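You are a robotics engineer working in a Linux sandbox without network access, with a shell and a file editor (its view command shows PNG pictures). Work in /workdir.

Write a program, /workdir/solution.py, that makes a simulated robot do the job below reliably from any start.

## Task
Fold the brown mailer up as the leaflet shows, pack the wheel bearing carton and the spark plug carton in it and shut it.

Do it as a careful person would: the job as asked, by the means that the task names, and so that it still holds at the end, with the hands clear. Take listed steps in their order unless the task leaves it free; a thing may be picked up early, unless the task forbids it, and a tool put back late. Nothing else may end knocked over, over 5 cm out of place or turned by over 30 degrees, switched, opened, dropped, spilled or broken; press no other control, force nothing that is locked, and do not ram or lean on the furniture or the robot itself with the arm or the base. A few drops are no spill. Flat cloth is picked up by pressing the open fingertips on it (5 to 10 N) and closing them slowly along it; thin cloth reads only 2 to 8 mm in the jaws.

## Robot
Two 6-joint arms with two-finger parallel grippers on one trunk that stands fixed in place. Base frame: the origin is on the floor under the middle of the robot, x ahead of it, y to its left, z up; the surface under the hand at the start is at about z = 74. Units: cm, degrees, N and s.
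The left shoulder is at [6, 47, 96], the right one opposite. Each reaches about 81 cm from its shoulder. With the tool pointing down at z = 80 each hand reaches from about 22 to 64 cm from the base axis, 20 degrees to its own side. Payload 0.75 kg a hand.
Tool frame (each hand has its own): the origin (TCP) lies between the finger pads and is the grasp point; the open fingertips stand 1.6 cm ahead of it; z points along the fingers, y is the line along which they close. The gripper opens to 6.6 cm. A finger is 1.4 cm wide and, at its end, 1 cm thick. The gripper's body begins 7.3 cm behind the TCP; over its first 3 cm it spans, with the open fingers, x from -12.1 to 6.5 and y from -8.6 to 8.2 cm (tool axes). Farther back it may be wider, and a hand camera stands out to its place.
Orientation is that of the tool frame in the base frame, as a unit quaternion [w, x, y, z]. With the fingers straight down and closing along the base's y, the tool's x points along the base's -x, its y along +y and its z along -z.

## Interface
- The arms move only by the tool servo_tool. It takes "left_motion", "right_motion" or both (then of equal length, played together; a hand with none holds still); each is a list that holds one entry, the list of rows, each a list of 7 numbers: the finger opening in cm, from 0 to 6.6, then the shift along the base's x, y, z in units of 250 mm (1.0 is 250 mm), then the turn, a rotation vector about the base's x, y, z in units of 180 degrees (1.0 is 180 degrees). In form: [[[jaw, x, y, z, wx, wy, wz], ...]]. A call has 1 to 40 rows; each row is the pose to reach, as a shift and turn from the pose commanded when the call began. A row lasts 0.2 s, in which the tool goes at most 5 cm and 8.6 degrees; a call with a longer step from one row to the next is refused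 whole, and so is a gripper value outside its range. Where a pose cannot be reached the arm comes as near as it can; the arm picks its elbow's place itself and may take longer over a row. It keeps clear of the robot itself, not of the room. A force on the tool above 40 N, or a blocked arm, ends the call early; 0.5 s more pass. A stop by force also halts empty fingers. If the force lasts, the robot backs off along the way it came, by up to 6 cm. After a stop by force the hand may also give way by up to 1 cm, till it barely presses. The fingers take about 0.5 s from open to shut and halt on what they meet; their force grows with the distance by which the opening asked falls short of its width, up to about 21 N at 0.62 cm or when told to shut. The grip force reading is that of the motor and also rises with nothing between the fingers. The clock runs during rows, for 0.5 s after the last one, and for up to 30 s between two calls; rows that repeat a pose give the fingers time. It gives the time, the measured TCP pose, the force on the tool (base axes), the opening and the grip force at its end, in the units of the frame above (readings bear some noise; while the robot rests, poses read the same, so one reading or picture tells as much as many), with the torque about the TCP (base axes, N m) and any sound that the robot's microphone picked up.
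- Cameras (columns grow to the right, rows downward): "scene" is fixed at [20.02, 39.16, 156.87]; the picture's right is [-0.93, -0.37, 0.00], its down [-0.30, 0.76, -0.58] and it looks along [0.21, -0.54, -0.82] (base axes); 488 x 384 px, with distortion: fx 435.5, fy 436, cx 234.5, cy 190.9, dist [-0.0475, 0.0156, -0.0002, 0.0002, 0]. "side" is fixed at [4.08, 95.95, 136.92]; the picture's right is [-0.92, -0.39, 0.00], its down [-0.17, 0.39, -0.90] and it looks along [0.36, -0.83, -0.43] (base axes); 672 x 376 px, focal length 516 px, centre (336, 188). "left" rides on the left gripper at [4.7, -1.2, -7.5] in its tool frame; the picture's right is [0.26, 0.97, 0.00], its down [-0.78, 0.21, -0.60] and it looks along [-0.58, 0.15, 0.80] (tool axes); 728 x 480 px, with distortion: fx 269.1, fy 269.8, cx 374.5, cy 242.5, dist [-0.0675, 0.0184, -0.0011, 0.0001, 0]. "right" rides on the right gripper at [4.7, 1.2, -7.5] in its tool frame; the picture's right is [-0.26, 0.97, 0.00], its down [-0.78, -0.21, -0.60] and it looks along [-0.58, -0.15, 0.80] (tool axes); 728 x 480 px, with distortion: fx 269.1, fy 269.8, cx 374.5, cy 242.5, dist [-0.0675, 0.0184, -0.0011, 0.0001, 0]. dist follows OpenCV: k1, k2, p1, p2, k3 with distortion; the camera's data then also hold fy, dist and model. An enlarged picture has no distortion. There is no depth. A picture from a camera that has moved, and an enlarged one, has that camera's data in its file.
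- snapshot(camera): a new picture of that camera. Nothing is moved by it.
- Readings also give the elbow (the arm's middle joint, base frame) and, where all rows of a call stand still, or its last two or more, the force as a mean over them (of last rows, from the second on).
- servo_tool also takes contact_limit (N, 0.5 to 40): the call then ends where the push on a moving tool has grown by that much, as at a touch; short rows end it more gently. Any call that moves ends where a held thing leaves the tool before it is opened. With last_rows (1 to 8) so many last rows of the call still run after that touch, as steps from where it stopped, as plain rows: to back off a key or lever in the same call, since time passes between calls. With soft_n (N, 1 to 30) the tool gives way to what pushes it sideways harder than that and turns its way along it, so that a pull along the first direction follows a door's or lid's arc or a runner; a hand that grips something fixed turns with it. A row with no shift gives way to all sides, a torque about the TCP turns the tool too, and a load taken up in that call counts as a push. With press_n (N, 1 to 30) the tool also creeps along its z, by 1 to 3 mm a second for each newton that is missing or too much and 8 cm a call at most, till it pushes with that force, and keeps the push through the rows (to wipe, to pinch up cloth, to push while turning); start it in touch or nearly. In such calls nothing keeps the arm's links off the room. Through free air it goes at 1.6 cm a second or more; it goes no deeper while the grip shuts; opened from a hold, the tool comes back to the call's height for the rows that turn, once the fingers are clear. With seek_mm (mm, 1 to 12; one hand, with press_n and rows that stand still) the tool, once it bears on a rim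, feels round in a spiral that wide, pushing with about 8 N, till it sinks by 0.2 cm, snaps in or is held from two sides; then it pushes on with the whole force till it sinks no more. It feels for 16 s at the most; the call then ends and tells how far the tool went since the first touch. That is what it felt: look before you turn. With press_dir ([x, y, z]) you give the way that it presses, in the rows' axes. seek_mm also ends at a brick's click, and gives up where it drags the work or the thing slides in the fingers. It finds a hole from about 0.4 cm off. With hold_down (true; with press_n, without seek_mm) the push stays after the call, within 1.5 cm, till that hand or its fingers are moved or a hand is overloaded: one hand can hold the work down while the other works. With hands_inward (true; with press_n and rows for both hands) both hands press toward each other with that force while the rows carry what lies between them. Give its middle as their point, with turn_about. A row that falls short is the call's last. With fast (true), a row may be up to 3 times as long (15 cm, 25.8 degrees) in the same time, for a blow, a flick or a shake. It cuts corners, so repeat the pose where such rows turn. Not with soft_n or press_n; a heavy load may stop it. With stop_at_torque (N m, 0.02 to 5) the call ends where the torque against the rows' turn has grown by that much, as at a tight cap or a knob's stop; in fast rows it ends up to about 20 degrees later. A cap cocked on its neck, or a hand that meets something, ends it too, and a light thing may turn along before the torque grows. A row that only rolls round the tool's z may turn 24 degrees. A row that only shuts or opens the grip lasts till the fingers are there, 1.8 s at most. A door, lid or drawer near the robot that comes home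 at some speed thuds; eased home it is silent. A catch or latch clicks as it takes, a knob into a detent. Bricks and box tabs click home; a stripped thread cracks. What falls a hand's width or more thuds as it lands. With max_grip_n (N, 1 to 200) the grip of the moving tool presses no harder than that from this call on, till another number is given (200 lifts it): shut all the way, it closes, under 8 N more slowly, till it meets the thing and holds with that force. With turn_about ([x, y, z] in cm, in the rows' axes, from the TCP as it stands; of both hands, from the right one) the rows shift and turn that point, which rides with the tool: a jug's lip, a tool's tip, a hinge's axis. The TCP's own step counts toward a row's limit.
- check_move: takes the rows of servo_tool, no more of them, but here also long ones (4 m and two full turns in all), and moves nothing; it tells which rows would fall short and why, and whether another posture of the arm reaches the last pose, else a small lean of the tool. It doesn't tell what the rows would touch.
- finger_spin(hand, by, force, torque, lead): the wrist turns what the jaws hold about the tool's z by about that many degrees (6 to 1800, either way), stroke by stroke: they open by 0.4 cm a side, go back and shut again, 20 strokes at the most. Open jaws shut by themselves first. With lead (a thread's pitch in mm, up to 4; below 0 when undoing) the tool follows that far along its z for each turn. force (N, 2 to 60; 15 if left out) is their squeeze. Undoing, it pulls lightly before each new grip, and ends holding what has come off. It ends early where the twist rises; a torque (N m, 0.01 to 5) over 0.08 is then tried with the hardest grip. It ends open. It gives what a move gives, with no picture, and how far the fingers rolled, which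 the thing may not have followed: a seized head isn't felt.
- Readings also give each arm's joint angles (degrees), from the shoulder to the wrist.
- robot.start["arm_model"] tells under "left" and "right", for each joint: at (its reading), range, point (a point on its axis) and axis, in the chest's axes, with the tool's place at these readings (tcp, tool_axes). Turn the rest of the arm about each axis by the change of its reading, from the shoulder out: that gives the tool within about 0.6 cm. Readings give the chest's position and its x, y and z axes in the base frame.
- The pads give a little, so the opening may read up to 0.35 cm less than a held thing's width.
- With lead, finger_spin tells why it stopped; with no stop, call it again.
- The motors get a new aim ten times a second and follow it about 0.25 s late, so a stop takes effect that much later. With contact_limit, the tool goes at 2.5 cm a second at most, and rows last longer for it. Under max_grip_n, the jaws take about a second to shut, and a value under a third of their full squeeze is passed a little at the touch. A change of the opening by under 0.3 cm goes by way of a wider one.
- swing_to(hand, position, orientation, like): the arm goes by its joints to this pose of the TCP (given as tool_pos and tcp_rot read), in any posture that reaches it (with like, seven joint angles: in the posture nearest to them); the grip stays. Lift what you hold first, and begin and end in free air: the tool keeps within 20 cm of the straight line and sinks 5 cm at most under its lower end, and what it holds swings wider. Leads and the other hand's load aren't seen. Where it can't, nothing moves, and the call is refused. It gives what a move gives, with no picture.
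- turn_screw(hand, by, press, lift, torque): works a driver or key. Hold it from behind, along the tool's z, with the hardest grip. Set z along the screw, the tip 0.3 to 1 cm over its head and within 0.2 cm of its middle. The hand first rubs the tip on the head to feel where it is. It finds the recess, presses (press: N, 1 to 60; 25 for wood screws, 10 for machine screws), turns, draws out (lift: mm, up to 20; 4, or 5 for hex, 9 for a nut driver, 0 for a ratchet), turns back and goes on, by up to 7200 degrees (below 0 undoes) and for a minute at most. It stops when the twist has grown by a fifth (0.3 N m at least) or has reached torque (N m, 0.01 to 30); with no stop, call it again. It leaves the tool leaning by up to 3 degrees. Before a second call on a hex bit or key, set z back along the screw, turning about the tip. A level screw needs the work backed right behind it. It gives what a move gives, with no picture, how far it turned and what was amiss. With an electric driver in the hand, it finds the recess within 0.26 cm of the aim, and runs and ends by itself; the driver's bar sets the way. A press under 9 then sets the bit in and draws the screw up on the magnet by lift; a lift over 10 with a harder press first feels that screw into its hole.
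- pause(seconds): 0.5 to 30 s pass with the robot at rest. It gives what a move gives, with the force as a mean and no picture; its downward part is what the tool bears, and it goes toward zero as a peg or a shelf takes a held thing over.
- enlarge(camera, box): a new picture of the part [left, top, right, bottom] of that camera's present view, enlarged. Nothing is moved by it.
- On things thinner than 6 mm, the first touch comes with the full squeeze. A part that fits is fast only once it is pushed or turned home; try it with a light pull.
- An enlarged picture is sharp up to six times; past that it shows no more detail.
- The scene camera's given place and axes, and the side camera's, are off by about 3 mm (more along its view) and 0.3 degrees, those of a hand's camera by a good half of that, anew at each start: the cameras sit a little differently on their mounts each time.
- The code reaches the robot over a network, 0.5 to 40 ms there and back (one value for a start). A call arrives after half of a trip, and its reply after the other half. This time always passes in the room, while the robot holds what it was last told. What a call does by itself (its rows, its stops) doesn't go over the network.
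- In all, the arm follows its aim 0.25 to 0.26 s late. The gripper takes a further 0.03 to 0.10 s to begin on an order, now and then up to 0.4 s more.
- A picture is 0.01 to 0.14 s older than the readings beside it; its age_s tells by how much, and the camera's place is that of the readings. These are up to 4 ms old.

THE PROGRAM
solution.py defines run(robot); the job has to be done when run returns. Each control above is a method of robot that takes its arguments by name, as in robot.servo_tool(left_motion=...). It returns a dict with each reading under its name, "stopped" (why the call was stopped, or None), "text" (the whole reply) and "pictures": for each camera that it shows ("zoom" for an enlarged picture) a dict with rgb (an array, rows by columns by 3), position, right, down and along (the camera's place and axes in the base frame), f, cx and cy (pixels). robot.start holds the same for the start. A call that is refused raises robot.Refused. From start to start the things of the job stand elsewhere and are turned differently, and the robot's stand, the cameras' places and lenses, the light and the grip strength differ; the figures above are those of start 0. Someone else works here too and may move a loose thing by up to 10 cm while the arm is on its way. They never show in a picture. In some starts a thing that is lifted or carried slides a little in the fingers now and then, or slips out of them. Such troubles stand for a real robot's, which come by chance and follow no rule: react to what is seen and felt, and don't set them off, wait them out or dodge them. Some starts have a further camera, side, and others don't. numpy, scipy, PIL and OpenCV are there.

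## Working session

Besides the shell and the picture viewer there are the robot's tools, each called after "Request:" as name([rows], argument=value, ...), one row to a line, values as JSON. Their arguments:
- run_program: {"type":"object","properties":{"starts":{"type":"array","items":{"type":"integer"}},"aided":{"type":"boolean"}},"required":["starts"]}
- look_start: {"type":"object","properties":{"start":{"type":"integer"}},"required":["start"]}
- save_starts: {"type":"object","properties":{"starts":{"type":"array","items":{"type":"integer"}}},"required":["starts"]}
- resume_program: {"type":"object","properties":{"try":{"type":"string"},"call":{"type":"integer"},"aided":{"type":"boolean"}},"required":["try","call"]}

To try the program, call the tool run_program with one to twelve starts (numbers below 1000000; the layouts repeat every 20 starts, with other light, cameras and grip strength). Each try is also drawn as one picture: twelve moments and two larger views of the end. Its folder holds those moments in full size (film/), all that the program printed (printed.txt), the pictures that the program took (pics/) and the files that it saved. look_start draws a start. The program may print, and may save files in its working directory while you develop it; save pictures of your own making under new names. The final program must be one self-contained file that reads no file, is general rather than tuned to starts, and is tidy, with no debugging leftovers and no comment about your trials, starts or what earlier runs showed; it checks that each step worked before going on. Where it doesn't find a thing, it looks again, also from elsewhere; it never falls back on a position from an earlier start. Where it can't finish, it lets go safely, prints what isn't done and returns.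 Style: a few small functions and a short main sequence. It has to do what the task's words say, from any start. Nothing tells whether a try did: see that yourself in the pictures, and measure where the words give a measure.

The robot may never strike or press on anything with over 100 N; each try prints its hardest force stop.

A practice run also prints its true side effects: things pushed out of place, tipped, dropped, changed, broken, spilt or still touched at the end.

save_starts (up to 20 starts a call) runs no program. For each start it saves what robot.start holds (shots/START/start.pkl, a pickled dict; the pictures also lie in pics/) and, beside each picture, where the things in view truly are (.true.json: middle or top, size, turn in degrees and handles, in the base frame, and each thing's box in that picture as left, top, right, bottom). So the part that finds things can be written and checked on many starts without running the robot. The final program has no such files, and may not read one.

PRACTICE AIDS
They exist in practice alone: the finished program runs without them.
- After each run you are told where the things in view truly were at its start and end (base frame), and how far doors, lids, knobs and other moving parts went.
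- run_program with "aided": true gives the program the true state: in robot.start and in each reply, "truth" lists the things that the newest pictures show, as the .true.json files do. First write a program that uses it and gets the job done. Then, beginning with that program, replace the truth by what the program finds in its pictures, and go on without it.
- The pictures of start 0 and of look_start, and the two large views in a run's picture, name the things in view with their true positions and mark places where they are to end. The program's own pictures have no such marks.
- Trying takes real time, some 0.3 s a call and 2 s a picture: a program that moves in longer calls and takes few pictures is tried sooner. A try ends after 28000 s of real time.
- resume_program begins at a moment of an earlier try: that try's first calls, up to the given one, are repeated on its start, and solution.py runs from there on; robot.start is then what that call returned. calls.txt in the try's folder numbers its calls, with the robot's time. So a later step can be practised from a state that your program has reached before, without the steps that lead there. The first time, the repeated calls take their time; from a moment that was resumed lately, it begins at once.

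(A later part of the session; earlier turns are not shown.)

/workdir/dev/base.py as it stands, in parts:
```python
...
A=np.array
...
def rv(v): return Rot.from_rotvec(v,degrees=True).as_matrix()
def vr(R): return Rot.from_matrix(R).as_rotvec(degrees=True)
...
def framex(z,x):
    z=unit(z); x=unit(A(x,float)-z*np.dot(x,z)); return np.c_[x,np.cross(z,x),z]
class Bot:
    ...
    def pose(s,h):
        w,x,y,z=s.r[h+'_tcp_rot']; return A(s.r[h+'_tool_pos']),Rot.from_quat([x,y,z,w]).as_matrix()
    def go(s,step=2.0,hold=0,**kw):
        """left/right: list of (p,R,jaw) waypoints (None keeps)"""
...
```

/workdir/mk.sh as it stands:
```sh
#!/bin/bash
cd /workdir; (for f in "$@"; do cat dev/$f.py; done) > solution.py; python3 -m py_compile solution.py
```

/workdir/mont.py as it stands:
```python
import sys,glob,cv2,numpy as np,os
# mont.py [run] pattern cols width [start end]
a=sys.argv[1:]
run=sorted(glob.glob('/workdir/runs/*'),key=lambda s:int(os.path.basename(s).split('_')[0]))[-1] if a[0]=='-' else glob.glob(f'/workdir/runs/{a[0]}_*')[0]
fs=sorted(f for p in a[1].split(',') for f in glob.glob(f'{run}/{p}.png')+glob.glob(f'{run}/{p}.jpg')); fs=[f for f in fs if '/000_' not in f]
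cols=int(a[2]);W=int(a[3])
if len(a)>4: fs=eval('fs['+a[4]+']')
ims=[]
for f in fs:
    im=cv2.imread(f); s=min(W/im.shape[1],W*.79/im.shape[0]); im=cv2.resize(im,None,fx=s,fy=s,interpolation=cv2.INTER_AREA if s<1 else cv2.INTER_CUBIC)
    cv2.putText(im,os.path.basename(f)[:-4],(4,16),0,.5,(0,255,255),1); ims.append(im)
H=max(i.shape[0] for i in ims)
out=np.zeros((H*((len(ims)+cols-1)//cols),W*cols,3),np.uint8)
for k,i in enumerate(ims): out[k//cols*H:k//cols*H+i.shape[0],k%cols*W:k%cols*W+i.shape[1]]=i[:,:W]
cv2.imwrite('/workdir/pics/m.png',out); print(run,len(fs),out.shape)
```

Request:
run_program(starts=[13], aided=true)

```text
start 13: the program ran to its end; ended at 34 s after 48 calls; force stops 0; side effects: none; picture: runs/004_start13/film.png
truly, at the start (base frame, cm): brown mailer middle [36.0, 2.7, 74.1], turned -107.0 degrees; wheel bearing carton middle [29.5, -20.9, 74.8], turned -135.0 degrees; brown mailer inside top [36.3, 2.6, 74.2], turned -107.0 degrees; spark plug carton middle [46.1, -25.8, 75.0], turned 113.0 degrees; brown mailer front wall middle [28.8, 4.9, 74.1], turned to 0.0 degrees (shut 90.0, open 0.0); brown mailer left front ear middle [31.9, 14.7, 74.1], turned to -0.0 degrees (shut 90.0, open 0.0); brown mailer right inner wall middle [30.8, -14.4, 74.1], turned to -0.0 degrees (shut 90.0, open 0.0); brown mailer left outer wall middle [39.3, 13.7, 74.1], turned to -0.0 degrees (shut 90.0, open 0.0); brown mailer right front ear middle [25.9, -5.1, 74.1], turned to -0.0 degrees (shut 90.0, open 0.0); brown mailer right lid wing middle [47.5, -11.2, 74.1], turned to 0.0 degrees (shut 90.0, open 0.0); brown mailer right wall top middle [31.7, -11.4, 74.1], turned to -0.0 degrees (shut 90.0, open 0.0); brown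 mailer left wall top middle [40.2, 16.8, 74.1], turned to -0.0 degrees (shut 90.0, open 0.0); brown mailer right back ear middle [40.0, -9.3, 74.1], turned to 0.0 degrees (shut 90.0, open 0.0); brown mailer back wall middle [43.2, 0.5, 74.1], turned to -0.0 degrees (shut 90.0, open 0.0); brown mailer right outer wall middle [32.6, -8.4, 74.1], turned to -0.0 degrees (shut 90.0, open 0.0); brown mailer left inner wall middle [41.1, 19.8, 74.1], turned to -0.0 degrees (shut 90.0, open 0.0)
truly, at the end (base frame, cm): brown mailer middle [36.0, 2.7, 74.1], turned -107.0 degrees; wheel bearing carton middle [29.5, -20.9, 74.8], turned -135.0 degrees; brown mailer inside top [36.3, 2.6, 74.2], turned -107.0 degrees; spark plug carton middle [46.1, -25.8, 75.0], turned 113.0 degrees; brown mailer left wall top middle [40.2, 16.8, 74.1], turned to -0.0 degrees (shut 90.0, open 0.0); brown mailer left inner wall middle [41.1, 19.8, 74.1], turned to -0.0 degrees (shut 90.0, open 0.0); brown mailer left outer wall middle [39.3, 13.7, 74.1], turned to -0.0 degrees (shut 90.0, open 0.0); brown mailer left back ear middle [46.0, 10.4, 74.1], turned to 0.0 degrees (shut 90.0, open 0.0); brown mailer left front ear middle [31.9, 14.7, 74.1], turned to -0.0 degrees (shut 90.0, open 0.0); brown mailer left lid wing middle [53.2, 7.8, 74.1], turned to 0.0 degrees (shut 90.0, open 0.0); brown mailer back wall middle [43.2, 0.5, 74.1], turned to -0.0 degrees (shut 90.0, open 0.0); brown mailer front wall middle [28.8, 4.9, 74.1], turned to 0.0 degrees (shut 90.0, open 0.0); brown mailer lid middle [50.3, -1.7, 74.1], turned to -0.0 degrees (shut 90.0, open 0.0); folded work t-shirt middle [45.2, 40.5, 76.9], turned -89.0 degrees; folded work t-shirt middle [44.7, 40.7, 74.9], turned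 -91.0 degrees; brown mailer tuck flap middle [57.1, -3.7, 74.1], turned to -0.0 degrees (shut 90.0, open 0.0)
truly, parts that move: brown mailer front wall turns from 90 (shut) to 0 (open) degrees: 0 at the start, 0 to 0 on the way, 0 at the end; brown mailer left front ear turns from 90 (shut) to 0 (open) degrees: -0 at the start, -0 to -0 on the way, -0 at the end; brown mailer right inner wall turns from 90 (shut) to 0 (open) degrees: -0 at the start, -0 to -0 on the way, -0 at the end; brown mailer left outer wall turns from 90 (shut) to 0 (open) degrees: -0 at the start, -0 to -0 on the way, -0 at the end; brown mailer right front ear turns from 90 (shut) to 0 (open) degrees: -0 at the start, -0 to -0 on the way, -0 at the end; brown mailer right lid wing turns from 90 (shut) to 0 (open) degrees: 0 at the start, 0 to 0 on the way, 0 at the end; brown mailer right wall top turns from 90 (shut) to 0 (open) degrees: -0 at the start, -0 to -0 on the way, -0 at the end; brown mailer left wall top turns from 90 (shut) to 0 (open) degrees: -0 at the start, -0 to -0 on the way, -0 at the end
1] r[-47.7 -11.7 139.4] F[ 5.9 -6.7  0.3] j0.0
0 0.5 t16 |l [42.63 16.12 94.84] e[ 7.13 13.12  9.84] r[-47.3 -12.3 139.4] F[ 6.8 -9.9 -0.2] j0.0
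0 0 t17 |l [42.15 16.16 94.43] e[ 7.15 13.16  9.43] r[-46.8 -12.8 139.3] F[  9.9 -13.3  -1.4] j0.0
0 -0.5 t18 |l [41.68 15.99 94.38] e[ 7.18 12.99  9.38] r[-46.6 -13.  139.2] F[  8.8 -11.1  -3.1] j0.0
0 -1 t19 |l [41.4  16.06 94.52] e[ 7.4  13.06  9.52] r[-46.3 -12.8 139.1] F[ 10.3 -14.6  -1.8] j0.0
0 0 t20 |l [41.75 16.21 94.74] e[ 6.75 13.21  9.74] r[-46.8 -12.9 139.3] F[-3.3  3.1 -3.1] j0.0
1 0.3 t20 |l [41.93 16.24 94.76] e[ 6.93 12.94  9.76] r[-46.9 -12.7 139.3] F[  7.  -13.4   0.2] j0.0
1 0.6 t21 |l [41.9  16.55 94.37] e[ 6.9  12.95  9.37] r[-46.5 -13.  139.3] F[  9.  -16.1  -1.6] j0.0
1 1 t22 |l [41.89 16.96 94.32] e[ 6.89 12.96  9.32] r[-46.3 -13.2 139.2] F[  9.3 -15.5  -1.6] j0.0
1 2 t22 |l [41.85 17.88 94.46] e[ 6.85 12.88  9.46] r[-46.3 -13.  139.2] F[  7.9 -15.   -0.9] j0.0
1 1 t23 |l [42.01 17.39 95.13] e[ 7.01 13.39 10.13] r[-47.3 -12.3 139.1] F[-3.7  7.  -2.3] j0.0
1 0.5 t24 |l [42.02 16.85 95.77] e[ 7.02 13.35 10.77] r[-48.4 -11.8 139.1] F[-6.9 12.3 -2. ] j0.0
1 0 t25 |l [41.95 16.38 95.88] e[ 6.95 13.38 10.88] r[-48.5 -11.7 139.1] F[-7.7 13.6 -1.4] j0.0
1 -0.5 t25 |l [41.99 15.84 95.93] e[ 6.99 13.34 10.93] r[-48.8 -11.7 139.3] F[-7.4 14.2 -1.4] j0.0
1 -1 t26 |l [41.94 15.32 95.9 ] e[ 6.94 13.32 10.9 ] r[-48.8 -11.7 139.3] F[-8.4 13.7 -1. ] j0.0
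1 0 t27 |l [41.77 16.   94.98] e[ 6.77 13.    9.98] r[-47.2 -12.8 139.1] F[  6.2 -12.5   0.4] j0.0
2 0.3 t28 |l [41.77 16.05 94.93] e[ 6.77 13.05  9.63] r[-46.8 -12.7 139.2] F[ 2.1 -4.  -4.3] j0.0
2 0.6 t28 |l [41.81 16.01 95.15] e[ 6.81 13.01  9.55] r[-46.8 -12.8 139. ] F[-2.2  2.  -5.7] j0.0
2 1 t29 |l [41.81 16.08 95.33] e[ 6.81 13.08  9.33] r[-46.5 -13.  139. ] F[ 0.  -0.2 -6.4] j0.0
2 2 t30 |l [41.8  16.09 96.05] e[ 6.8  13.09  9.05] r[-46.1 -13.5 138.9] F[ 1.1 -1.2 -6.8] j0.0
2 1 t30 |l [41.86 16.   95.85] e[ 6.86 13.    9.85] r[-46.9 -13.  139.1] F[  7.6 -12.3   0.4] j0.0
2 0.5 t31 |l [41.87 15.96 95.6 ] e[ 6.87 12.96 10.1 ] r[-47.2 -12.5 139. ] F[ 5.9 -9.5  1.9] j0.0
2 0 t32 |l [41.81 16.01 95.28] e[ 6.81 13.01 10.28] r[-47.5 -12.3 139.2] F[ 4.3 -8.5  2.5] j0.0
2 -0.5 t32 |l [41.87 15.97 95.09] e[ 6.87 12.97 10.59] r[-47.6 -12.1 139.1] F[ 4.1 -7.6  3. ] j0.0
2 -1 t33 |l [41.99 15.94 95.  ] e[ 6.99 12.94 11.  ] r[-47.8 -11.7 139.1] F[ 2.4 -4.8  3.5] j0.0
2 0 t34 |l [41.89 16.13 95.03] e[ 6.89 13.13 10.03] r[-47.4 -12.2 139.2] F[-1.5  3.6 -4. ] j0.0
```

```bash
cd /workdir; cat runs/004*/printed.txt; python3 mont.py - 'pics/*' 3 600
```

```text
pose t4 |l [41.72 16.03 95.8 ] e[-0.28  0.03  0.8 ] r[-0.1 -0.6 -0.9] F[-0.3 -1.1  4.8] j6.58
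[56.7, 26.3, 0.0, 81.6, -40.5, 81.1, 108.0]
pose t6 |l [41.77 16.06 95.77] e[-0.23  0.06  0.77] r[-0.1 -0.6 -0.9] F[-2.4  3.   3. ] j0.0
[56.6, 26.4, 0.0, 81.6, -40.5, 81.1, 108.0]
pose t8 |l [41.79 16.25 95.46] e[-0.21  0.25  0.46] r[ 12.2   9.9 -17.5] F[-7.1 13.5 -1.2] j0.0
[56.6, 27.4, 0.0, 80.7, -40.7, 82.5, 174.9]
pose t10 |l [41.78 16.23 95.71] e[-0.22  0.23  0.71] r[ 54.3  49.6 -85.3] F[-7.  12.1 -2.1] j0.2
[56.5, 27.4, 0.0, 80.2, -40.5, 83.1, 175.4]
a t12 |l [41.78 16.05 95.83] e[ 6.78 13.05 10.83] r[-48.7 -11.4 138.6] F[-7.8 11.7 -1.6] j1.87
0 0.3 t13 |l [42.12 16.01 95.91] e[ 6.82 13.01 10.91] r[-48.6 -11.1 139.1] F[-9.1 12.8 -2.2] j0.0
0 0.6 t14 |l [42.34 16.1  95.87] e[ 6.74 13.1  10.87] r[-48.5 -11.4 139.3] F[-8.4 13.  -1.6] j0.0
0 1 t14 |l [42.77 16.06 95.91] e[ 6.77 13.06 10.91] r[-48.4 -11.2 139.2] F[-9.1 13.4 -1.5] j0.0
0 2 t15 |l [43.73 16.17 95.86] e[ 6.73 13.17 10.86] r[-48.2 -11.2 139.3] F[-9.4 12.3 -0.9] j0.0
0 1 t16 |l [43.23 16.08 95.41] e[ 7.23 13.08 10.41] r[-47.7 -11.7 139.4] F[ 5.9 -6.7  0.3] j0.0
0 0.5 t16 |l [42.63 16.12 94.84] e[ 7.13 13.12  9.84] r[-47.3 -12.3 139.4] F[ 6.8 -9.9 -0.2] j0.0
0 0 t17 |l [42.15 16.16 94.43] e[ 7.15 13.16  9.43] r[-46.8 -12.8 139.3] F[  9.9 -13.3  -1.4] j0.0
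0 -0.5 t18 |l [41.68 15.99 94.38] e[ 7.18 12.99  9.38] r[-46.6 -13.  139.2] F[  8.8 -11.1  -3.1] j0.0
0 -1 t19 |l [41.4  16.06 94.52] e[ 7.4  13.06  9.52] r[-46.3 -12.8 139.1] F[ 10.3 -14.6  -1.8] j0.0
0 0 t20 |l [41.75 16.21 94.74] e[ 6.75 13.21  9.74] r[-46.8 -12.9 139.3] F[-3.3  3.1 -3.1] j0.0
1 0.3 t20 |l [41.93 16.24 94.76] e[ 6.93 12.94  9.76] r[-46.9 -12.7 139.3] F[  7.  -13.4   0.2] j0.0
1 0.6 t21 |l [41.9  16.55 94.37] e[ 6.9  12.95  9.37] r[-46.5 -13.  139.3] F[  9.  -16.1  -1.6] j0.0
1 1 t22 |l [41.89 16.96 94.32] e[ 6.89 12.96  9.32] r[-46.3 -13.2 139.2] F[  9.3 -15.5  -1.6] j0.0
1 2 t22 |l [41.85 17.88 94.46] e[ 6.85 12.88  9.46] r[-46.3 -13.  139.2] F[  7.9 -15.   -0.9] j0.0
1 1 t23 |l [42.01 17.39 95.13] e[ 7.01 13.39 10.13] r[-47.3 -12.3 139.1] F[-3.7  7.  -2.3] j0.0
1 0.5 t24 |l [42.02 16.85 95.77] e[ 7.02 13.35 10.77] r[-48.4 -11.8 139.1] F[-6.9 12.3 -2. ] j0.0
1 0 t25 |l [41.95 16.38 95.88] e[ 6.95 13.38 10.88] r[-48.5 -11.7 139.1] F[-7.7 13.6 -1.4] j0.0
1 -0.5 t25 |l [41.99 15.84 95.93] e[ 6.99 13.34 10.93] r[-48.8 -11.7 139.3] F[-7.4 14.2 -1.4] j0.0
1 -1 t26 |l [41.94 15.32 95.9 ] e[ 6.94 13.32 10.9 ] r[-48.8 -11.7 139.3] F[-8.4 13.7 -1. ] j0.0
1 0 t27 |l [41.77 16.   94.98] e[ 6.77 13.    9.98] r[-47.2 -12.8 139.1] F[  6.2 -12.5   0.4] j0.0
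2 0.3 t28 |l [41.77 16.05 94.93] e[ 6.77 13.05  9.63] r[-46.8 -12.7 139.2] F[ 2.1 -4.  -4.3] j0.0
2 0.6 t28 |l [41.81 16.01 95.15] e[ 6.81 13.01  9.55] r[-46.8 -12.8 139. ] F[-2.2  2.  -5.7] j0.0
2 1 t29 |l [41.81 16.08 95.33] e[ 6.81 13.08  9.33] r[-46.5 -13.  139. ] F[ 0.  -0.2 -6.4] j0.0
2 2 t30 |l [41.8  16.09 96.05] e[ 6.8  13.09  9.05] r[-46.1 -13.5 138.9] F[ 1.1 -1.2 -6.8] j0.0
2 1 t30 |l [41.86 16.   95.85] e[ 6.86 13.    9.85] r[-46.9 -13.  139.1] F[  7.6 -12.3   0.4] j0.0
2 0.5 t31 |l [41.87 15.96 95.6 ] e[ 6.87 12.96 10.1 ] r[-47.2 -12.5 139. ] F[ 5.9 -9.5  1.9] j0.0
2 0 t32 |l [41.81 16.01 95.28] e[ 6.81 13.01 10.28] r[-47.5 -12.3 139.2] F[ 4.3 -8.5  2.5] j0.0
2 -0.5 t32 |l [41.87 15.97 95.09] e[ 6.87 12.97 10.59] r[-47.6 -12.1 139.1] F[ 4.1 -7.6  3. ] j0.0
2 -1 t33 |l [41.99 15.94 95.  ] e[ 6.99 12.94 11.  ] r[-47.8 -11.7 139.1] F[ 2.4 -4.8  3.5] j0.0
2 0 t34 |l [41.89 16.13 95.03] e[ 6.89 13.13 10.03] r[-47.4 -12.2 139.2] F[-1.5  3.6 -4. ] j0.0
/workdir/runs/004_start13 12 (1892, 1800, 3)
```

View /workdir/pics/m.png

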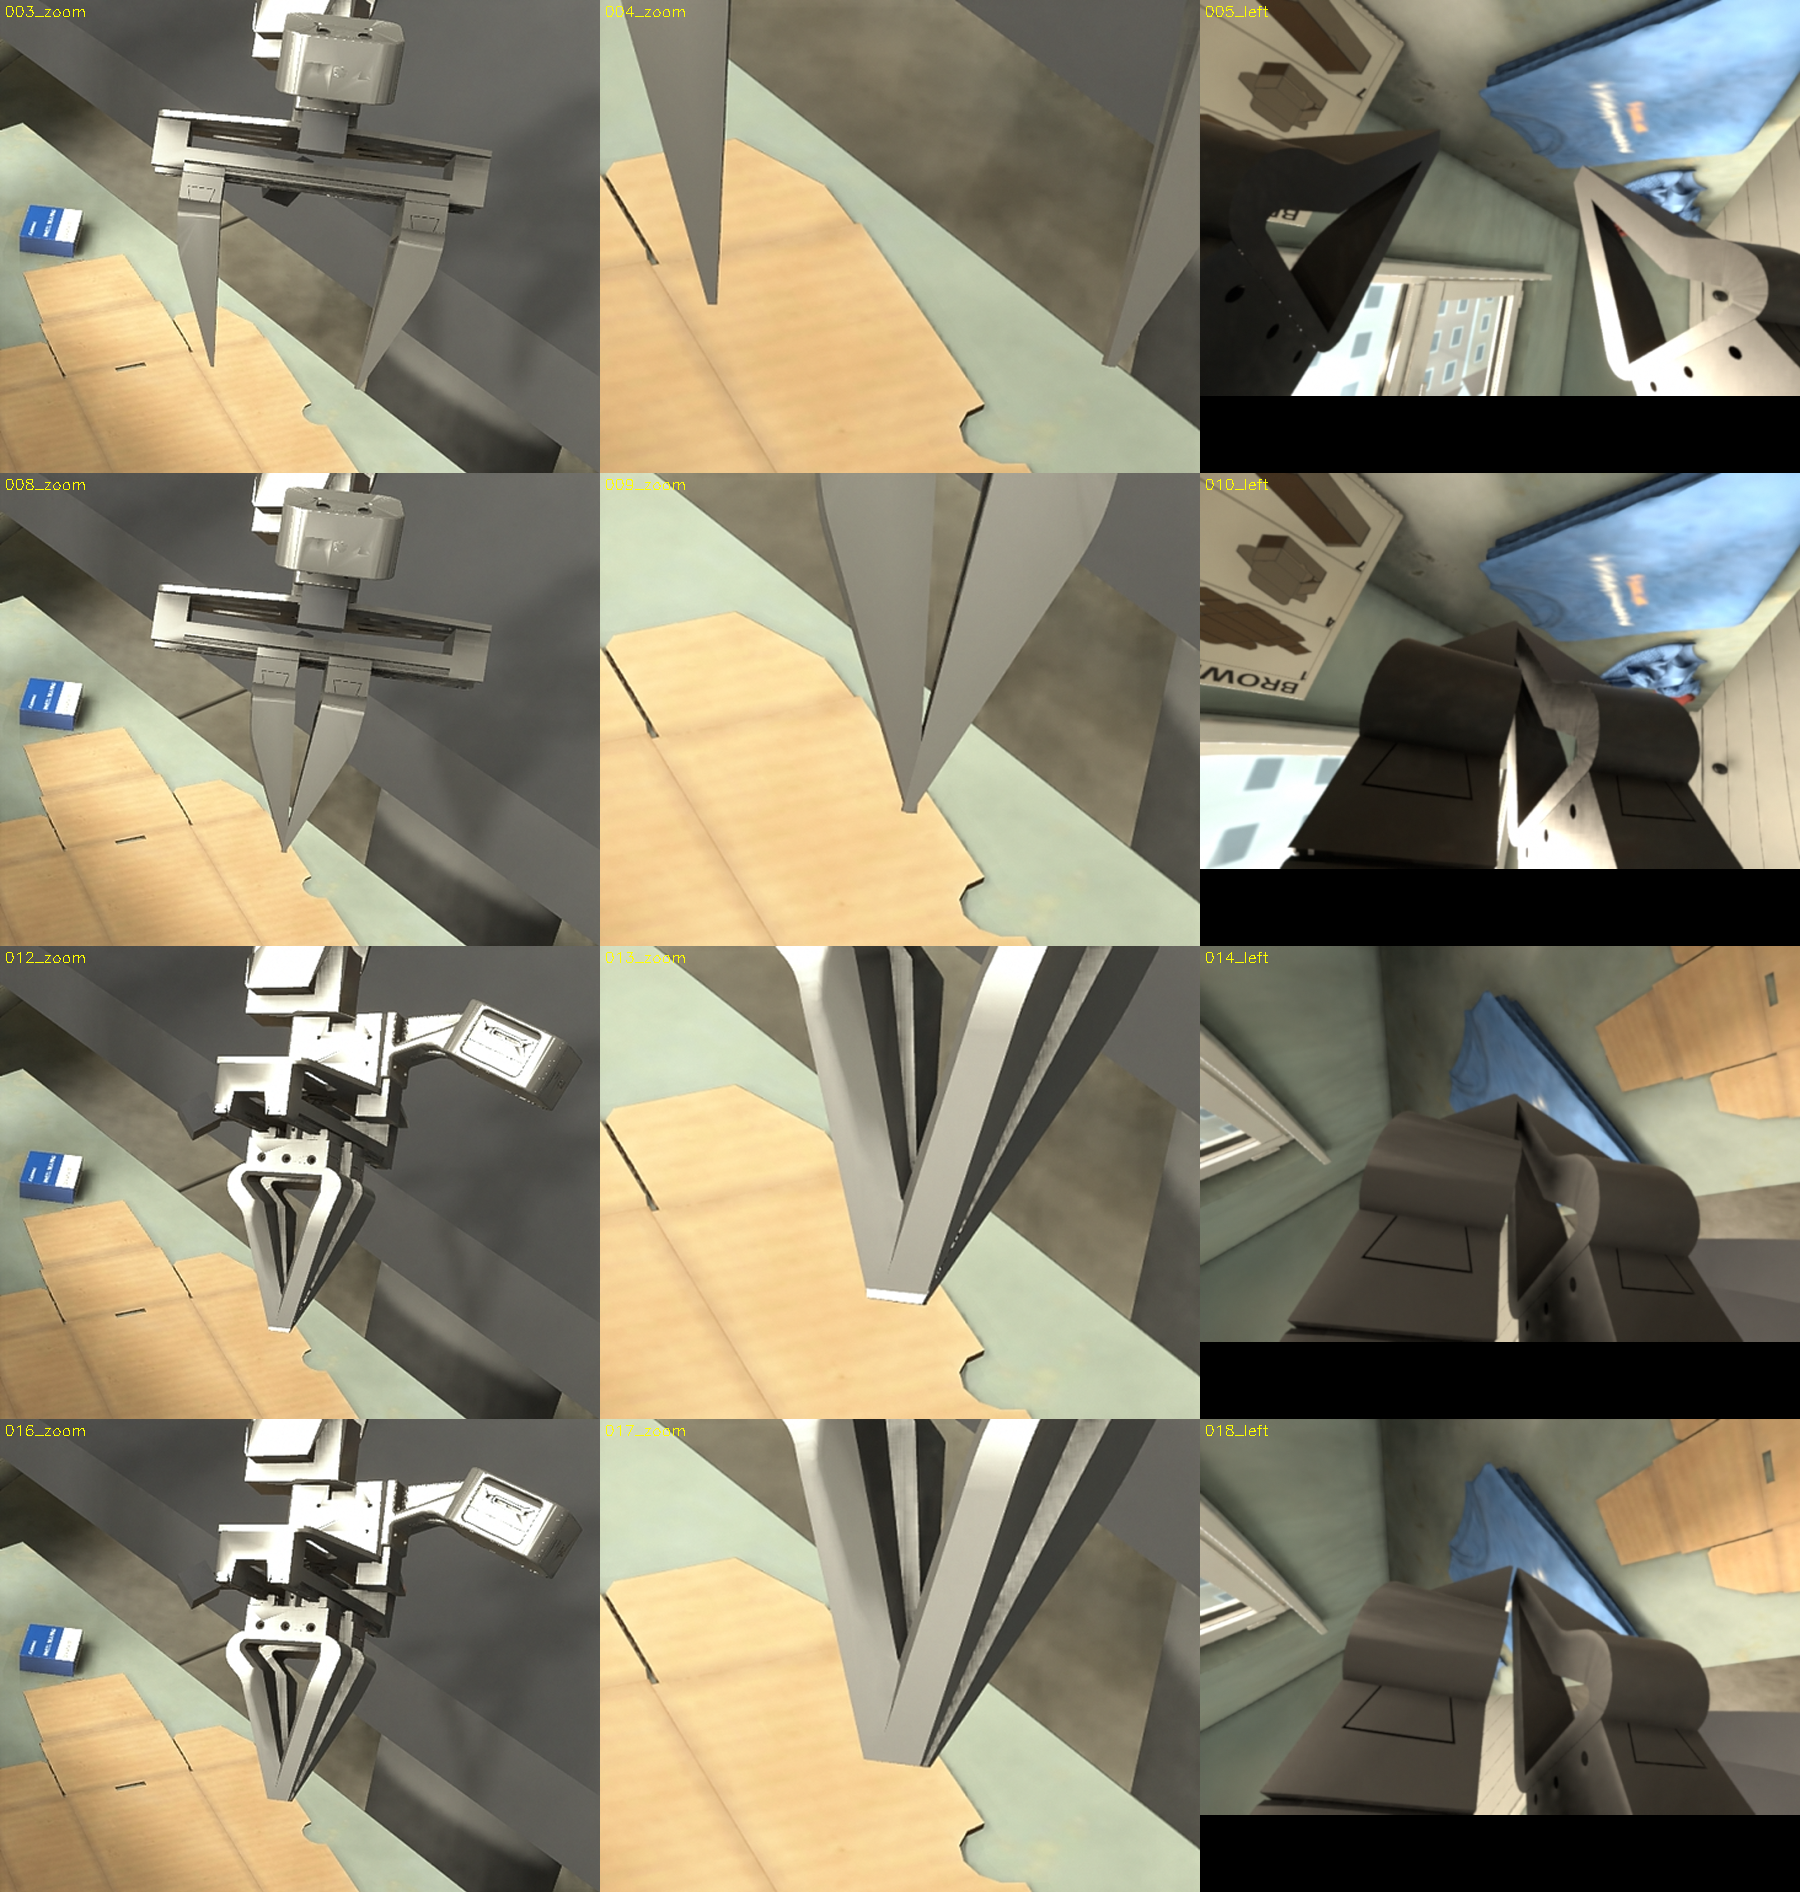

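```bash
cd /workdir; cat > dev/kin.py <<'E'
SIDE={'left':1,'right':-1}
UP=A([0,0,1.])
def rx(a): return rv([a,0,0])
def ry(a): return rv([0,a,0])
def rz(a): return rv([0,0,a])
FLANGE=A([[0,0,1.],[0,1,0],[-1,0,0]])
def fk(h,q,full=False):
    s=SIDE[h]; S=A([6,47.*s,96])
    R1=rz(-s*q[0]); R2=R1@ry(q[1]); E=S+R2@[6,0,30]
    R3=R2@ry(q[2]-90); W=E+R3@[30,0,0]
    R4=R3@rx(-s*q[3]); R5=R4@ry(q[4]); R=R5@rx(-s*q[5])@FLANGE
    p=W+20*R[:,2]
    if full: return p,R,A([S,S,E,W,W,W]),A([-s*UP,R1[:,1],R1[:,1],-s*R3[:,0],R4[:,1],-s*R[:,2]])
    return p,R
def ik(h,p,R):
    s=SIDE[h]; d=p-20*R[:,2]-[6,47.*s,96]; r=np.hypot(d[0],d[1]); D=np.linalg.norm(d); L=np.hypot(6,30)
    az=np.degrees(np.arctan2(d[1],d[0]))
    a=np.degrees(np.arccos(np.clip((L*L+D*D-900)/(2*L*D),-1,1))); g=np.degrees(np.arccos(np.clip((D*D-L*L-900)/(60*L),-1,1)))
    q1=90-np.degrees(np.arctan2(d[2],r))-a-11.31; q2=g+11.31
    M=(rz(az)@ry(q1+q2-90)).T@R@FLANGE.T
    return A([-s*az,q1,q2,-s*np.degrees(np.arctan2(M[1,0],-M[2,0])),np.degrees(np.arccos(np.clip(M[0,0],-1,1))),-s*np.degrees(np.arctan2(M[0,1],M[0,2]))]),D
def joints(r,h): return np.delete(A(r[h+'_joint angles']),2)
E
cat > dev/vis.py <<'E'
TABLE=74.0; THICK=0.16
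def mirror(half): return half+[(-u,v) for u,v in half[::-1]]
PANELS={'base':(None,(0,0),(1,0),mirror([(8.58,-4.6),(8.58,4.6)])),
 'front':('base',(0,-4.6),(-1,0),mirror([(0.01,-9.4),(0.6,-9.6),(0.95,-10.0),(1.08,-10.45),(8.34,-10.45),(8.34,-4.6)])),
 'back':('base',(0,4.6),(1,0),mirror([(8.34,4.6),(8.34,10.5)])),
 'lid':('back',(0,10.5),(1,0),mirror([(7.77,10.5),(7.77,19.45)])),
 'tuck':('lid',(0,19.45),(1,0),mirror([(7.36,19.45),(7.36,22.6),(7.18,23.5),(6.7,24.2),(6.0,24.65),(5.2,24.8)]))}
for s,k in ((1,'R'),(-1,'L')):
    for n,par,u,poly in (('outer','base',8.58,[(8.58,-4.65),(14.47,-4.65),(14.47,4.65),(8.58,4.65)]),
        ('top','outer'+k,14.47,[(14.47,-4.38),(14.96,-4.36),(14.96,4.36),(14.47,4.38)]),
        ('inner','top'+k,14.96,[(14.96,-4.36),(20.62,-4.08),(20.62,4.08),(14.96,4.36)]),
        ('fear','front',8.34,[(8.34,-10.3),(10.0,-10.22),(12.47,-8.75),(12.47,-5.2),(12.05,-4.8),(8.34,-4.8)]),
        ('bear','back',8.34,[(8.34,4.8),(12.05,4.8),(12.47,5.2),(12.47,8.75),(10.0,10.22),(8.34,10.3)]),
        ('wing','lid',7.77,[(7.77,10.7),(8.6,10.85),(9.5,11.2),(10.3,11.7),(11.2,12.4),(12.0,13.3),(12.82,14.45),(12.82,17.15),(7.77,18.95)])):
        PANELS[n+k]=(par,(s*u,0),(0,-s),[(s*a,b) for a,b in poly][::s])
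def hom(R,p):
    T=np.eye(4); T[:3,:3]=R; T[:3,3]=p; return T
def app(T,P): return A(P,float)@T[:3,:3].T+T[:3,3]
def place(st):
    T={}
    for n,(par,at,ax,_) in PANELS.items():
        if par is None: T[n]=hom(rz(st['yaw']),[st['x'],st['y'],TABLE+THICK/2]); continue
        R=rv(A([*ax,0.])*st.get(n,0)); o=A([*at,0.]); T[n]=T[par]@hom(R,o-R@o)
    return T
def cam_pose(c): return hom(np.c_[c['right'],c['down'],c['along']],c['position'])
def project(c,P,T=None):
    T=cam_pose(c) if T is None else T
    d=(P-T[:3,3])@T[:3,:3]; z=np.maximum(d[...,2],1e-3); x=d[...,0]/z; y=d[...,1]/z
    k1,k2,p1,p2,_=c.get('dist',[0]*5); r=np.minimum(x*x+y*y,4); g=1+k1*r+k2*r*r
    return np.stack([(x*g+2*p1*x*y+p2*(r+2*x*x))*c['f']+c['cx'],(y*g+p1*(r+2*y*y)+2*p2*x*y)*c.get('fy',c['f'])+c['cy']],-1)
def outline(n,step=0.5):
    poly=A(PANELS[n][3],float); P=[];D=[]
    for a,b in zip(poly,np.roll(poly,-1,0)):
        L=np.linalg.norm(b-a); k=max(1,int(round(L/step)))
        for t in (np.arange(k)+.5)/k: P.append([*(a+t*(b-a)),0]); D.append([*((b-a)/L),0])
    return A(P),A(D)
EDGES={n:outline(n) for n in PANELS}
def cardness(rgb):
    f=cv2.GaussianBlur(rgb.astype('f'),(0,0),0.7); return (f[...,0]-0.6*f[...,1]-0.4*f[...,2])/(f.sum(-1)+40)
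def sample(im,xy): 
    s=xy.shape[:-1]; xy=xy.reshape(s[0],-1,2).astype('f')
    return cv2.remap(im,xy[...,0],xy[...,1],1,borderMode=cv2.BORDER_CONSTANT,borderValue=(np.nan,)*3).reshape(s+im.shape[2:])
def draw(c,st,T=None,sc=2):
    im=cv2.resize(c['rgb'][...,::-1],None,fx=sc,fy=sc,interpolation=cv2.INTER_CUBIC)
    for n,M in place(st).items():
        for p in project(c,app(M,EDGES[n][0]),T): 
            if np.abs(p).max()<1e4: cv2.circle(im,tuple(((p+.5)*sc).astype(int)),1,(0,0,255),-1)
    return im
E
cat > t.py <<'E'
for f in ('base','kin','vis'): exec(open(f'dev/{f}.py').read())
for s in (0,1,5):
    d=pickle.load(open(f'shots/{s}/start.pkl','rb'))
    for h in SIDE:
        b=Bot(type('R',(),{'start':d})); p,R=b.pose(h); q=joints(d,h); P,Q=fk(h,q); print(P-p,vr(Q@R.T),ik(h,p,R)[0]-q)
        c=d['pictures'][h]; T=np.linalg.inv(hom(R,p))@cam_pose(c); print(T[:3].round(3).tolist())
r=open('runs/004_start13/printed.txt').read()
print(fk('left',[56.7, 26.3, 81.6, -40.5, 81.1, 108.0])[0])
E
python3 t.py
```

```text
[-0.04 -0.06 -0.03] [ 0.01  0.04 -0.09] [-0.06 -0.11  0.11 -0.03 -0.03  0.02]
[[0.257, -0.776, -0.576, 4.743], [0.966, 0.207, 0.153, -1.318], [0.001, -0.596, 0.803, -7.588]]
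[0.03 0.08 0.04] [ 0.15 -0.07  0.09] [-0.02 -0.01  0.09 -0.09  0.06  0.08]
[[-0.255, -0.776, -0.577, 4.65], [0.967, -0.205, -0.152, 1.198], [-0.001, -0.597, 0.802, -7.552]]
[ 0.06  0.01 -0.09] [ 0.1  -0.03  0.13] [ 0.04 -0.07 -0.07  0.08  0.06 -0.07]
[[0.256, -0.775, -0.578, 4.655], [0.967, 0.205, 0.153, -1.258], [0.0, -0.598, 0.802, -7.569]]
[ 0.04 -0.02 -0.02] [-0.05  0.16  0.06] [-0.12 -0.11  0.11  0.16 -0.06 -0.11]
[[-0.257, -0.777, -0.575, 4.677], [0.966, -0.206, -0.154, 1.343], [0.001, -0.595, 0.803, -7.524]]
[ 0.03  0.01 -0.02] [0.02 0.02 0.01] [ 0.03 -0.04  0.03 -0.01 -0.02  0.02]
[[0.256, -0.776, -0.577, 4.733], [0.967, 0.206, 0.152, -1.179], [0.0, -0.597, 0.802, -7.591]]
[ 0.02  0.   -0.06] [-0.16  0.16  0.1 ] [ 0.01 -0.18  0.11  0.02 -0.16  0.11]
[[-0.256, -0.777, -0.576, 4.79], [0.967, -0.204, -0.154, 1.205], [0.002, -0.596, 0.803, -7.519]]
[41.73 15.98 95.77]
```

```bash
cd /workdir; cat >> dev/kin.py <<'E'
def aim(h,p,lean,roll=0):
    """tool frame at p: lean=(x,y) degrees the fingers point toward; roll from natural"""
    z=rv([lean[1],-lean[0],0])@-UP
    out=A(p,float)-[6,47.*SIDE[h],0]; out[2]=0
    return rv([lean[1],-lean[0],0])@framex(-UP,-out)@rz(roll)
def park(b,h): 
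    p=A([28,36.*SIDE[h],104]); b.go(**{h:(p,aim(h,p,(0,0)))},step=4.5)
E
cat > dev/e2.py <<'E'
def run(robot):
    b=Bot(robot); rng=np.random.default_rng(1); data=[]
    tr={t['name']:t for t in robot.start['truth']}; m=tr['brown mailer']; c=A(m['centre'])
    for h in SIDE:
        park(b,'right' if h=='left' else 'left')
        n=0
        while n<16:
            p=c+[rng.uniform(-8,10),rng.uniform(-10,10),rng.uniform(6,18)]
            lean=A([rng.uniform(-15,35),-SIDE[h]*rng.uniform(-20,45)])
            R=aim(h,p,lean,rng.uniform(-100,100)); q,D=ik(h,p,R)
            if D>59 or q[4]>115 or q[4]<20 or abs(q[5])>130 or (p+R@[-12,0,-8])[2]<80 or (p+R@[-12,0,-8])[0]>58: continue
            b.go(**{h:(p,R,6.6)},step=4.5); n+=1
            pic=robot.snapshot(camera=h)['pictures'][h]
            data.append(dict(h=h,pic=pic,r={k:v for k,v in b.r.items() if k not in('text','pictures')},cmd=b.cmd[h]))
    pickle.dump((tr,data),open('cal.pkl','wb'))
E
./mk.sh base kin e2
```

```text
(no output)
```

Request:
run_program(starts=[18,4], aided=true)

```text
start 18: the program ran to its end; ended at 87 s after 66 calls; force stops 0; side effects: none; picture: runs/005_start18/film.png
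truly, at the start (base frame, cm): brown mailer middle [33.3, -0.6, 74.1], turned -94.0 degrees; wheel bearing carton middle [47.2, -22.3, 74.8], turned 144.0 degrees; brown mailer inside top [33.7, -0.6, 74.2], turned -94.0 degrees; spark plug carton middle [37.2, -27.0, 75.0], turned 60.0 degrees; brown mailer back wall middle [40.8, -1.1, 74.1], turned to -0.0 degrees (shut 90.0, open 0.0); brown mailer left outer wall middle [34.0, 10.9, 74.1], turned to -0.0 degrees (shut 90.0, open 0.0); brown mailer left back ear middle [41.3, 9.2, 74.1], turned to 0.0 degrees (shut 90.0, open 0.0); brown mailer right inner wall middle [32.1, -18.4, 74.1], turned to -0.0 degrees (shut 90.0, open 0.0); brown mailer front wall middle [25.8, -0.1, 74.1], turned to 0.0 degrees (shut 90.0, open 0.0); brown mailer left wall top middle [34.2, 14.1, 74.1], turned to -0.0 degrees (shut 90.0, open 0.0); brown mailer left front ear middle [26.6, 10.2, 74.1], turned to -0.0 degrees (shut 90.0, open 0.0); brown mailer right wall top middle [32.3, -15.3, 74.1], turned to -0.0 degrees (shut 90.0, open 0.0); brown mailer right lid wing middle [47.6, -11.5, 74.1], turned to 0.0 degrees (shut 90.0, open 0.0); brown mailer left inner wall middle [34.4, 17.2, 74.1], turned to -0.0 degrees (shut 90.0, open 0.0); brown mailer lid middle [48.2, -1.6, 74.1], turned to -0.0 degrees (shut 90.0, open 0.0); brown mailer right back ear middle [39.9, -11.4, 74.1], turned to 0.0 degrees (shut 90.0, open 0.0)
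truly, at the end (base frame, cm): brown mailer middle [33.3, -0.6, 74.1], turned -94.0 degrees; wheel bearing carton middle [47.2, -22.3, 74.8], turned 144.0 degrees; brown mailer inside top [33.7, -0.6, 74.2], turned -94.0 degrees; spark plug carton middle [37.2, -27.0, 75.0], turned 60.0 degrees; brown mailer front wall middle [25.8, -0.1, 74.1], turned to 0.0 degrees (shut 90.0, open 0.0); brown mailer left front ear middle [26.6, 10.2, 74.1], turned to -0.0 degrees (shut 90.0, open 0.0); brown mailer right front ear middle [25.2, -10.4, 74.1], turned to -0.0 degrees (shut 90.0, open 0.0); brown mailer left outer wall middle [34.0, 10.9, 74.1], turned to -0.0 degrees (shut 90.0, open 0.0); brown mailer right outer wall middle [32.5, -12.1, 74.1], turned to -0.0 degrees (shut 90.0, open 0.0); brown mailer back wall middle [40.8, -1.1, 74.1], turned to -0.0 degrees (shut 90.0, open 0.0); brown mailer left wall top middle [34.2, 14.1, 74.1], turned to -0.0 degrees (shut 90.0, open 0.0); brown mailer right wall top middle [32.3, -15.3, 74.1], turned to -0.0 degrees (shut 90.0, open 0.0); brown mailer left back ear middle [41.3, 9.2, 74.1], turned to 0.0 degrees (shut 90.0, open 0.0); brown mailer right back ear middle [39.9, -11.4, 74.1], turned to 0.0 degrees (shut 90.0, open 0.0); brown mailer left inner wall middle [34.4, 17.2, 74.1], turned to -0.0 degrees (shut 90.0, open 0.0); brown mailer right inner wall middle [32.1, -18.4, 74.1], turned to -0.0 degrees (shut 90.0, open 0.0)
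truly, parts that move: brown mailer back wall turns from 90 (shut) to 0 (open) degrees: -0 at the start, -0 to -0 on the way, -0 at the end; brown mailer left outer wall turns from 90 (shut) to 0 (open) degrees: -0 at the start, -0 to -0 on the way, -0 at the end; brown mailer left back ear turns from 90 (shut) to 0 (open) degrees: 0 at the start, 0 to 0 on the way, 0 at the end; brown mailer right inner wall turns from 90 (shut) to 0 (open) degrees: -0 at the start, -0 to -0 on the way, -0 at the end; brown mailer front wall turns from 90 (shut) to 0 (open) degrees: 0 at the start, 0 to 0 on the way, 0 at the end; brown mailer left wall top turns from 90 (shut) to 0 (open) degrees: -0 at the start, -0 to -0 on the way, -0 at the end; brown mailer left front ear turns from 90 (shut) to 0 (open) degrees: -0 at the start, -0 to -0 on the way, -0 at the end; brown mailer right wall top turns from 90 (shut) to 0 (open) degrees: -0 at the start, -0 to -0 on the way, -0 at the end

start 4: the program ran to its end; ended at 85 s after 66 calls; force stops 0; side effects: none; picture: runs/005_start4/film.png
truly, at the start (base frame, cm): brown mailer middle [40.0, 5.6, 74.1], turned 175.0 degrees; wheel bearing carton middle [29.5, -22.6, 74.8], turned -13.0 degrees; brown mailer inside top [39.9, 5.2, 74.2], turned 175.0 degrees; spark plug carton middle [45.3, -25.4, 75.0], turned -125.0 degrees; brown mailer right front ear middle [30.4, 13.9, 74.1], turned to -0.0 degrees (shut 90.0, open 0.0); brown mailer right outer wall middle [28.5, 6.7, 74.1], turned to -0.0 degrees (shut 90.0, open 0.0); brown mailer front wall middle [40.7, 13.1, 74.1], turned to 0.0 degrees (shut 90.0, open 0.0); brown mailer right wall top middle [25.3, 7.0, 74.1], turned to -0.0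 degrees (shut 90.0, open 0.0); brown mailer right inner wall middle [22.2, 7.3, 74.1], turned to -0.0 degrees (shut 90.0, open 0.0); brown mailer right back ear middle [29.0, -0.8, 74.1], turned to 0.0 degrees (shut 90.0, open 0.0); brown mailer back wall middle [39.3, -1.9, 74.1], turned to -0.0 degrees (shut 90.0, open 0.0); brown mailer left front ear middle [50.9, 12.0, 74.1], turned to -0.0 degrees (shut 90.0, open 0.0); brown mailer left outer wall middle [51.5, 4.6, 74.1], turned to -0.0 degrees (shut 90.0, open 0.0); brown mailer tuck flap middle [37.9, -16.4, 74.1], turned to -0.0 degrees (shut 90.0, open 0.0); brown mailer right lid wing middle [28.7, -8.4, 74.1], turned to 0.0 degrees (shut 90.0, open 0.0); brown mailer left back ear middle [49.6, -2.7, 74.1], turned to 0.0 degrees (shut 90.0, open 0.0)
truly, at the end (base frame, cm): brown mailer middle [40.0, 5.6, 74.1], turned 175.0 degrees; wheel bearing carton middle [29.5, -22.6, 74.8], turned -13.0 degrees; brown mailer inside top [39.9, 5.2, 74.2], turned 175.0 degrees; spark plug carton middle [45.3, -25.4, 75.0], turned -125.0 degrees; brown mailer front wall middle [40.7, 13.1, 74.1], turned to 0.0 degrees (shut 90.0, open 0.0); brown mailer right front ear middle [30.4, 13.9, 74.1], turned to -0.0 degrees (shut 90.0, open 0.0); brown mailer right outer wall middle [28.5, 6.7, 74.1], turned to -0.0 degrees (shut 90.0, open 0.0); brown mailer right wall top middle [25.3, 7.0, 74.1], turned to -0.0 degrees (shut 90.0, open 0.0); brown mailer back wall middle [39.3, -1.9, 74.1], turned to -0.0 degrees (shut 90.0, open 0.0); brown mailer right back ear middle [29.0, -0.8, 74.1], turned to 0.0 degrees (shut 90.0, open 0.0); brown mailer right inner wall middle [22.2, 7.3, 74.1], turned to -0.0 degrees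 (shut 90.0, open 0.0); brown mailer left front ear middle [50.9, 12.0, 74.1], turned to -0.0 degrees (shut 90.0, open 0.0); brown mailer left outer wall middle [51.5, 4.6, 74.1], turned to -0.0 degrees (shut 90.0, open 0.0); brown mailer left back ear middle [49.6, -2.7, 74.1], turned to 0.0 degrees (shut 90.0, open 0.0); brown mailer left wall top middle [54.7, 4.3, 74.1], turned to -0.0 degrees (shut 90.0, open 0.0); brown mailer lid middle [38.6, -9.3, 74.1], turned to -0.0 degrees (shut 90.0, open 0.0)
truly, parts that move: brown mailer right front ear turns from 90 (shut) to 0 (open) degrees: -0 at the start, -0 to -0 on the way, -0 at the end; brown mailer right outer wall turns from 90 (shut) to 0 (open) degrees: -0 at the start, -0 to -0 on the way, -0 at the end; brown mailer front wall turns from 90 (shut) to 0 (open) degrees: 0 at the start, 0 to 0 on the way, 0 at the end; brown mailer right wall top turns from 90 (shut) to 0 (open) degrees: -0 at the start, -0 to -0 on the way, -0 at the end; brown mailer right inner wall turns from 90 (shut) to 0 (open) degrees: -0 at the start, -0 to -0 on the way, -0 at the end; brown mailer right back ear turns from 90 (shut) to 0 (open) degrees: 0 at the start, 0 to 0 on the way, 0 at the end; brown mailer back wall turns from 90 (shut) to 0 (open) degrees: -0 at the start, -0 to -0 on the way, -0 at the end; brown mailer left front ear turns from 90 (shut) to 0 (open) degrees: -0 at the start, -0 to -0 on the way, -0 at the end
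```

```bash
cd /workdir; ls runs; python3 mont.py 005 'pics/*' 8 240
```

```text
002_start5
003_start13
004_start13
005_start18
005_start4
/workdir/runs/005_start4 32 (632, 1920, 3)
```

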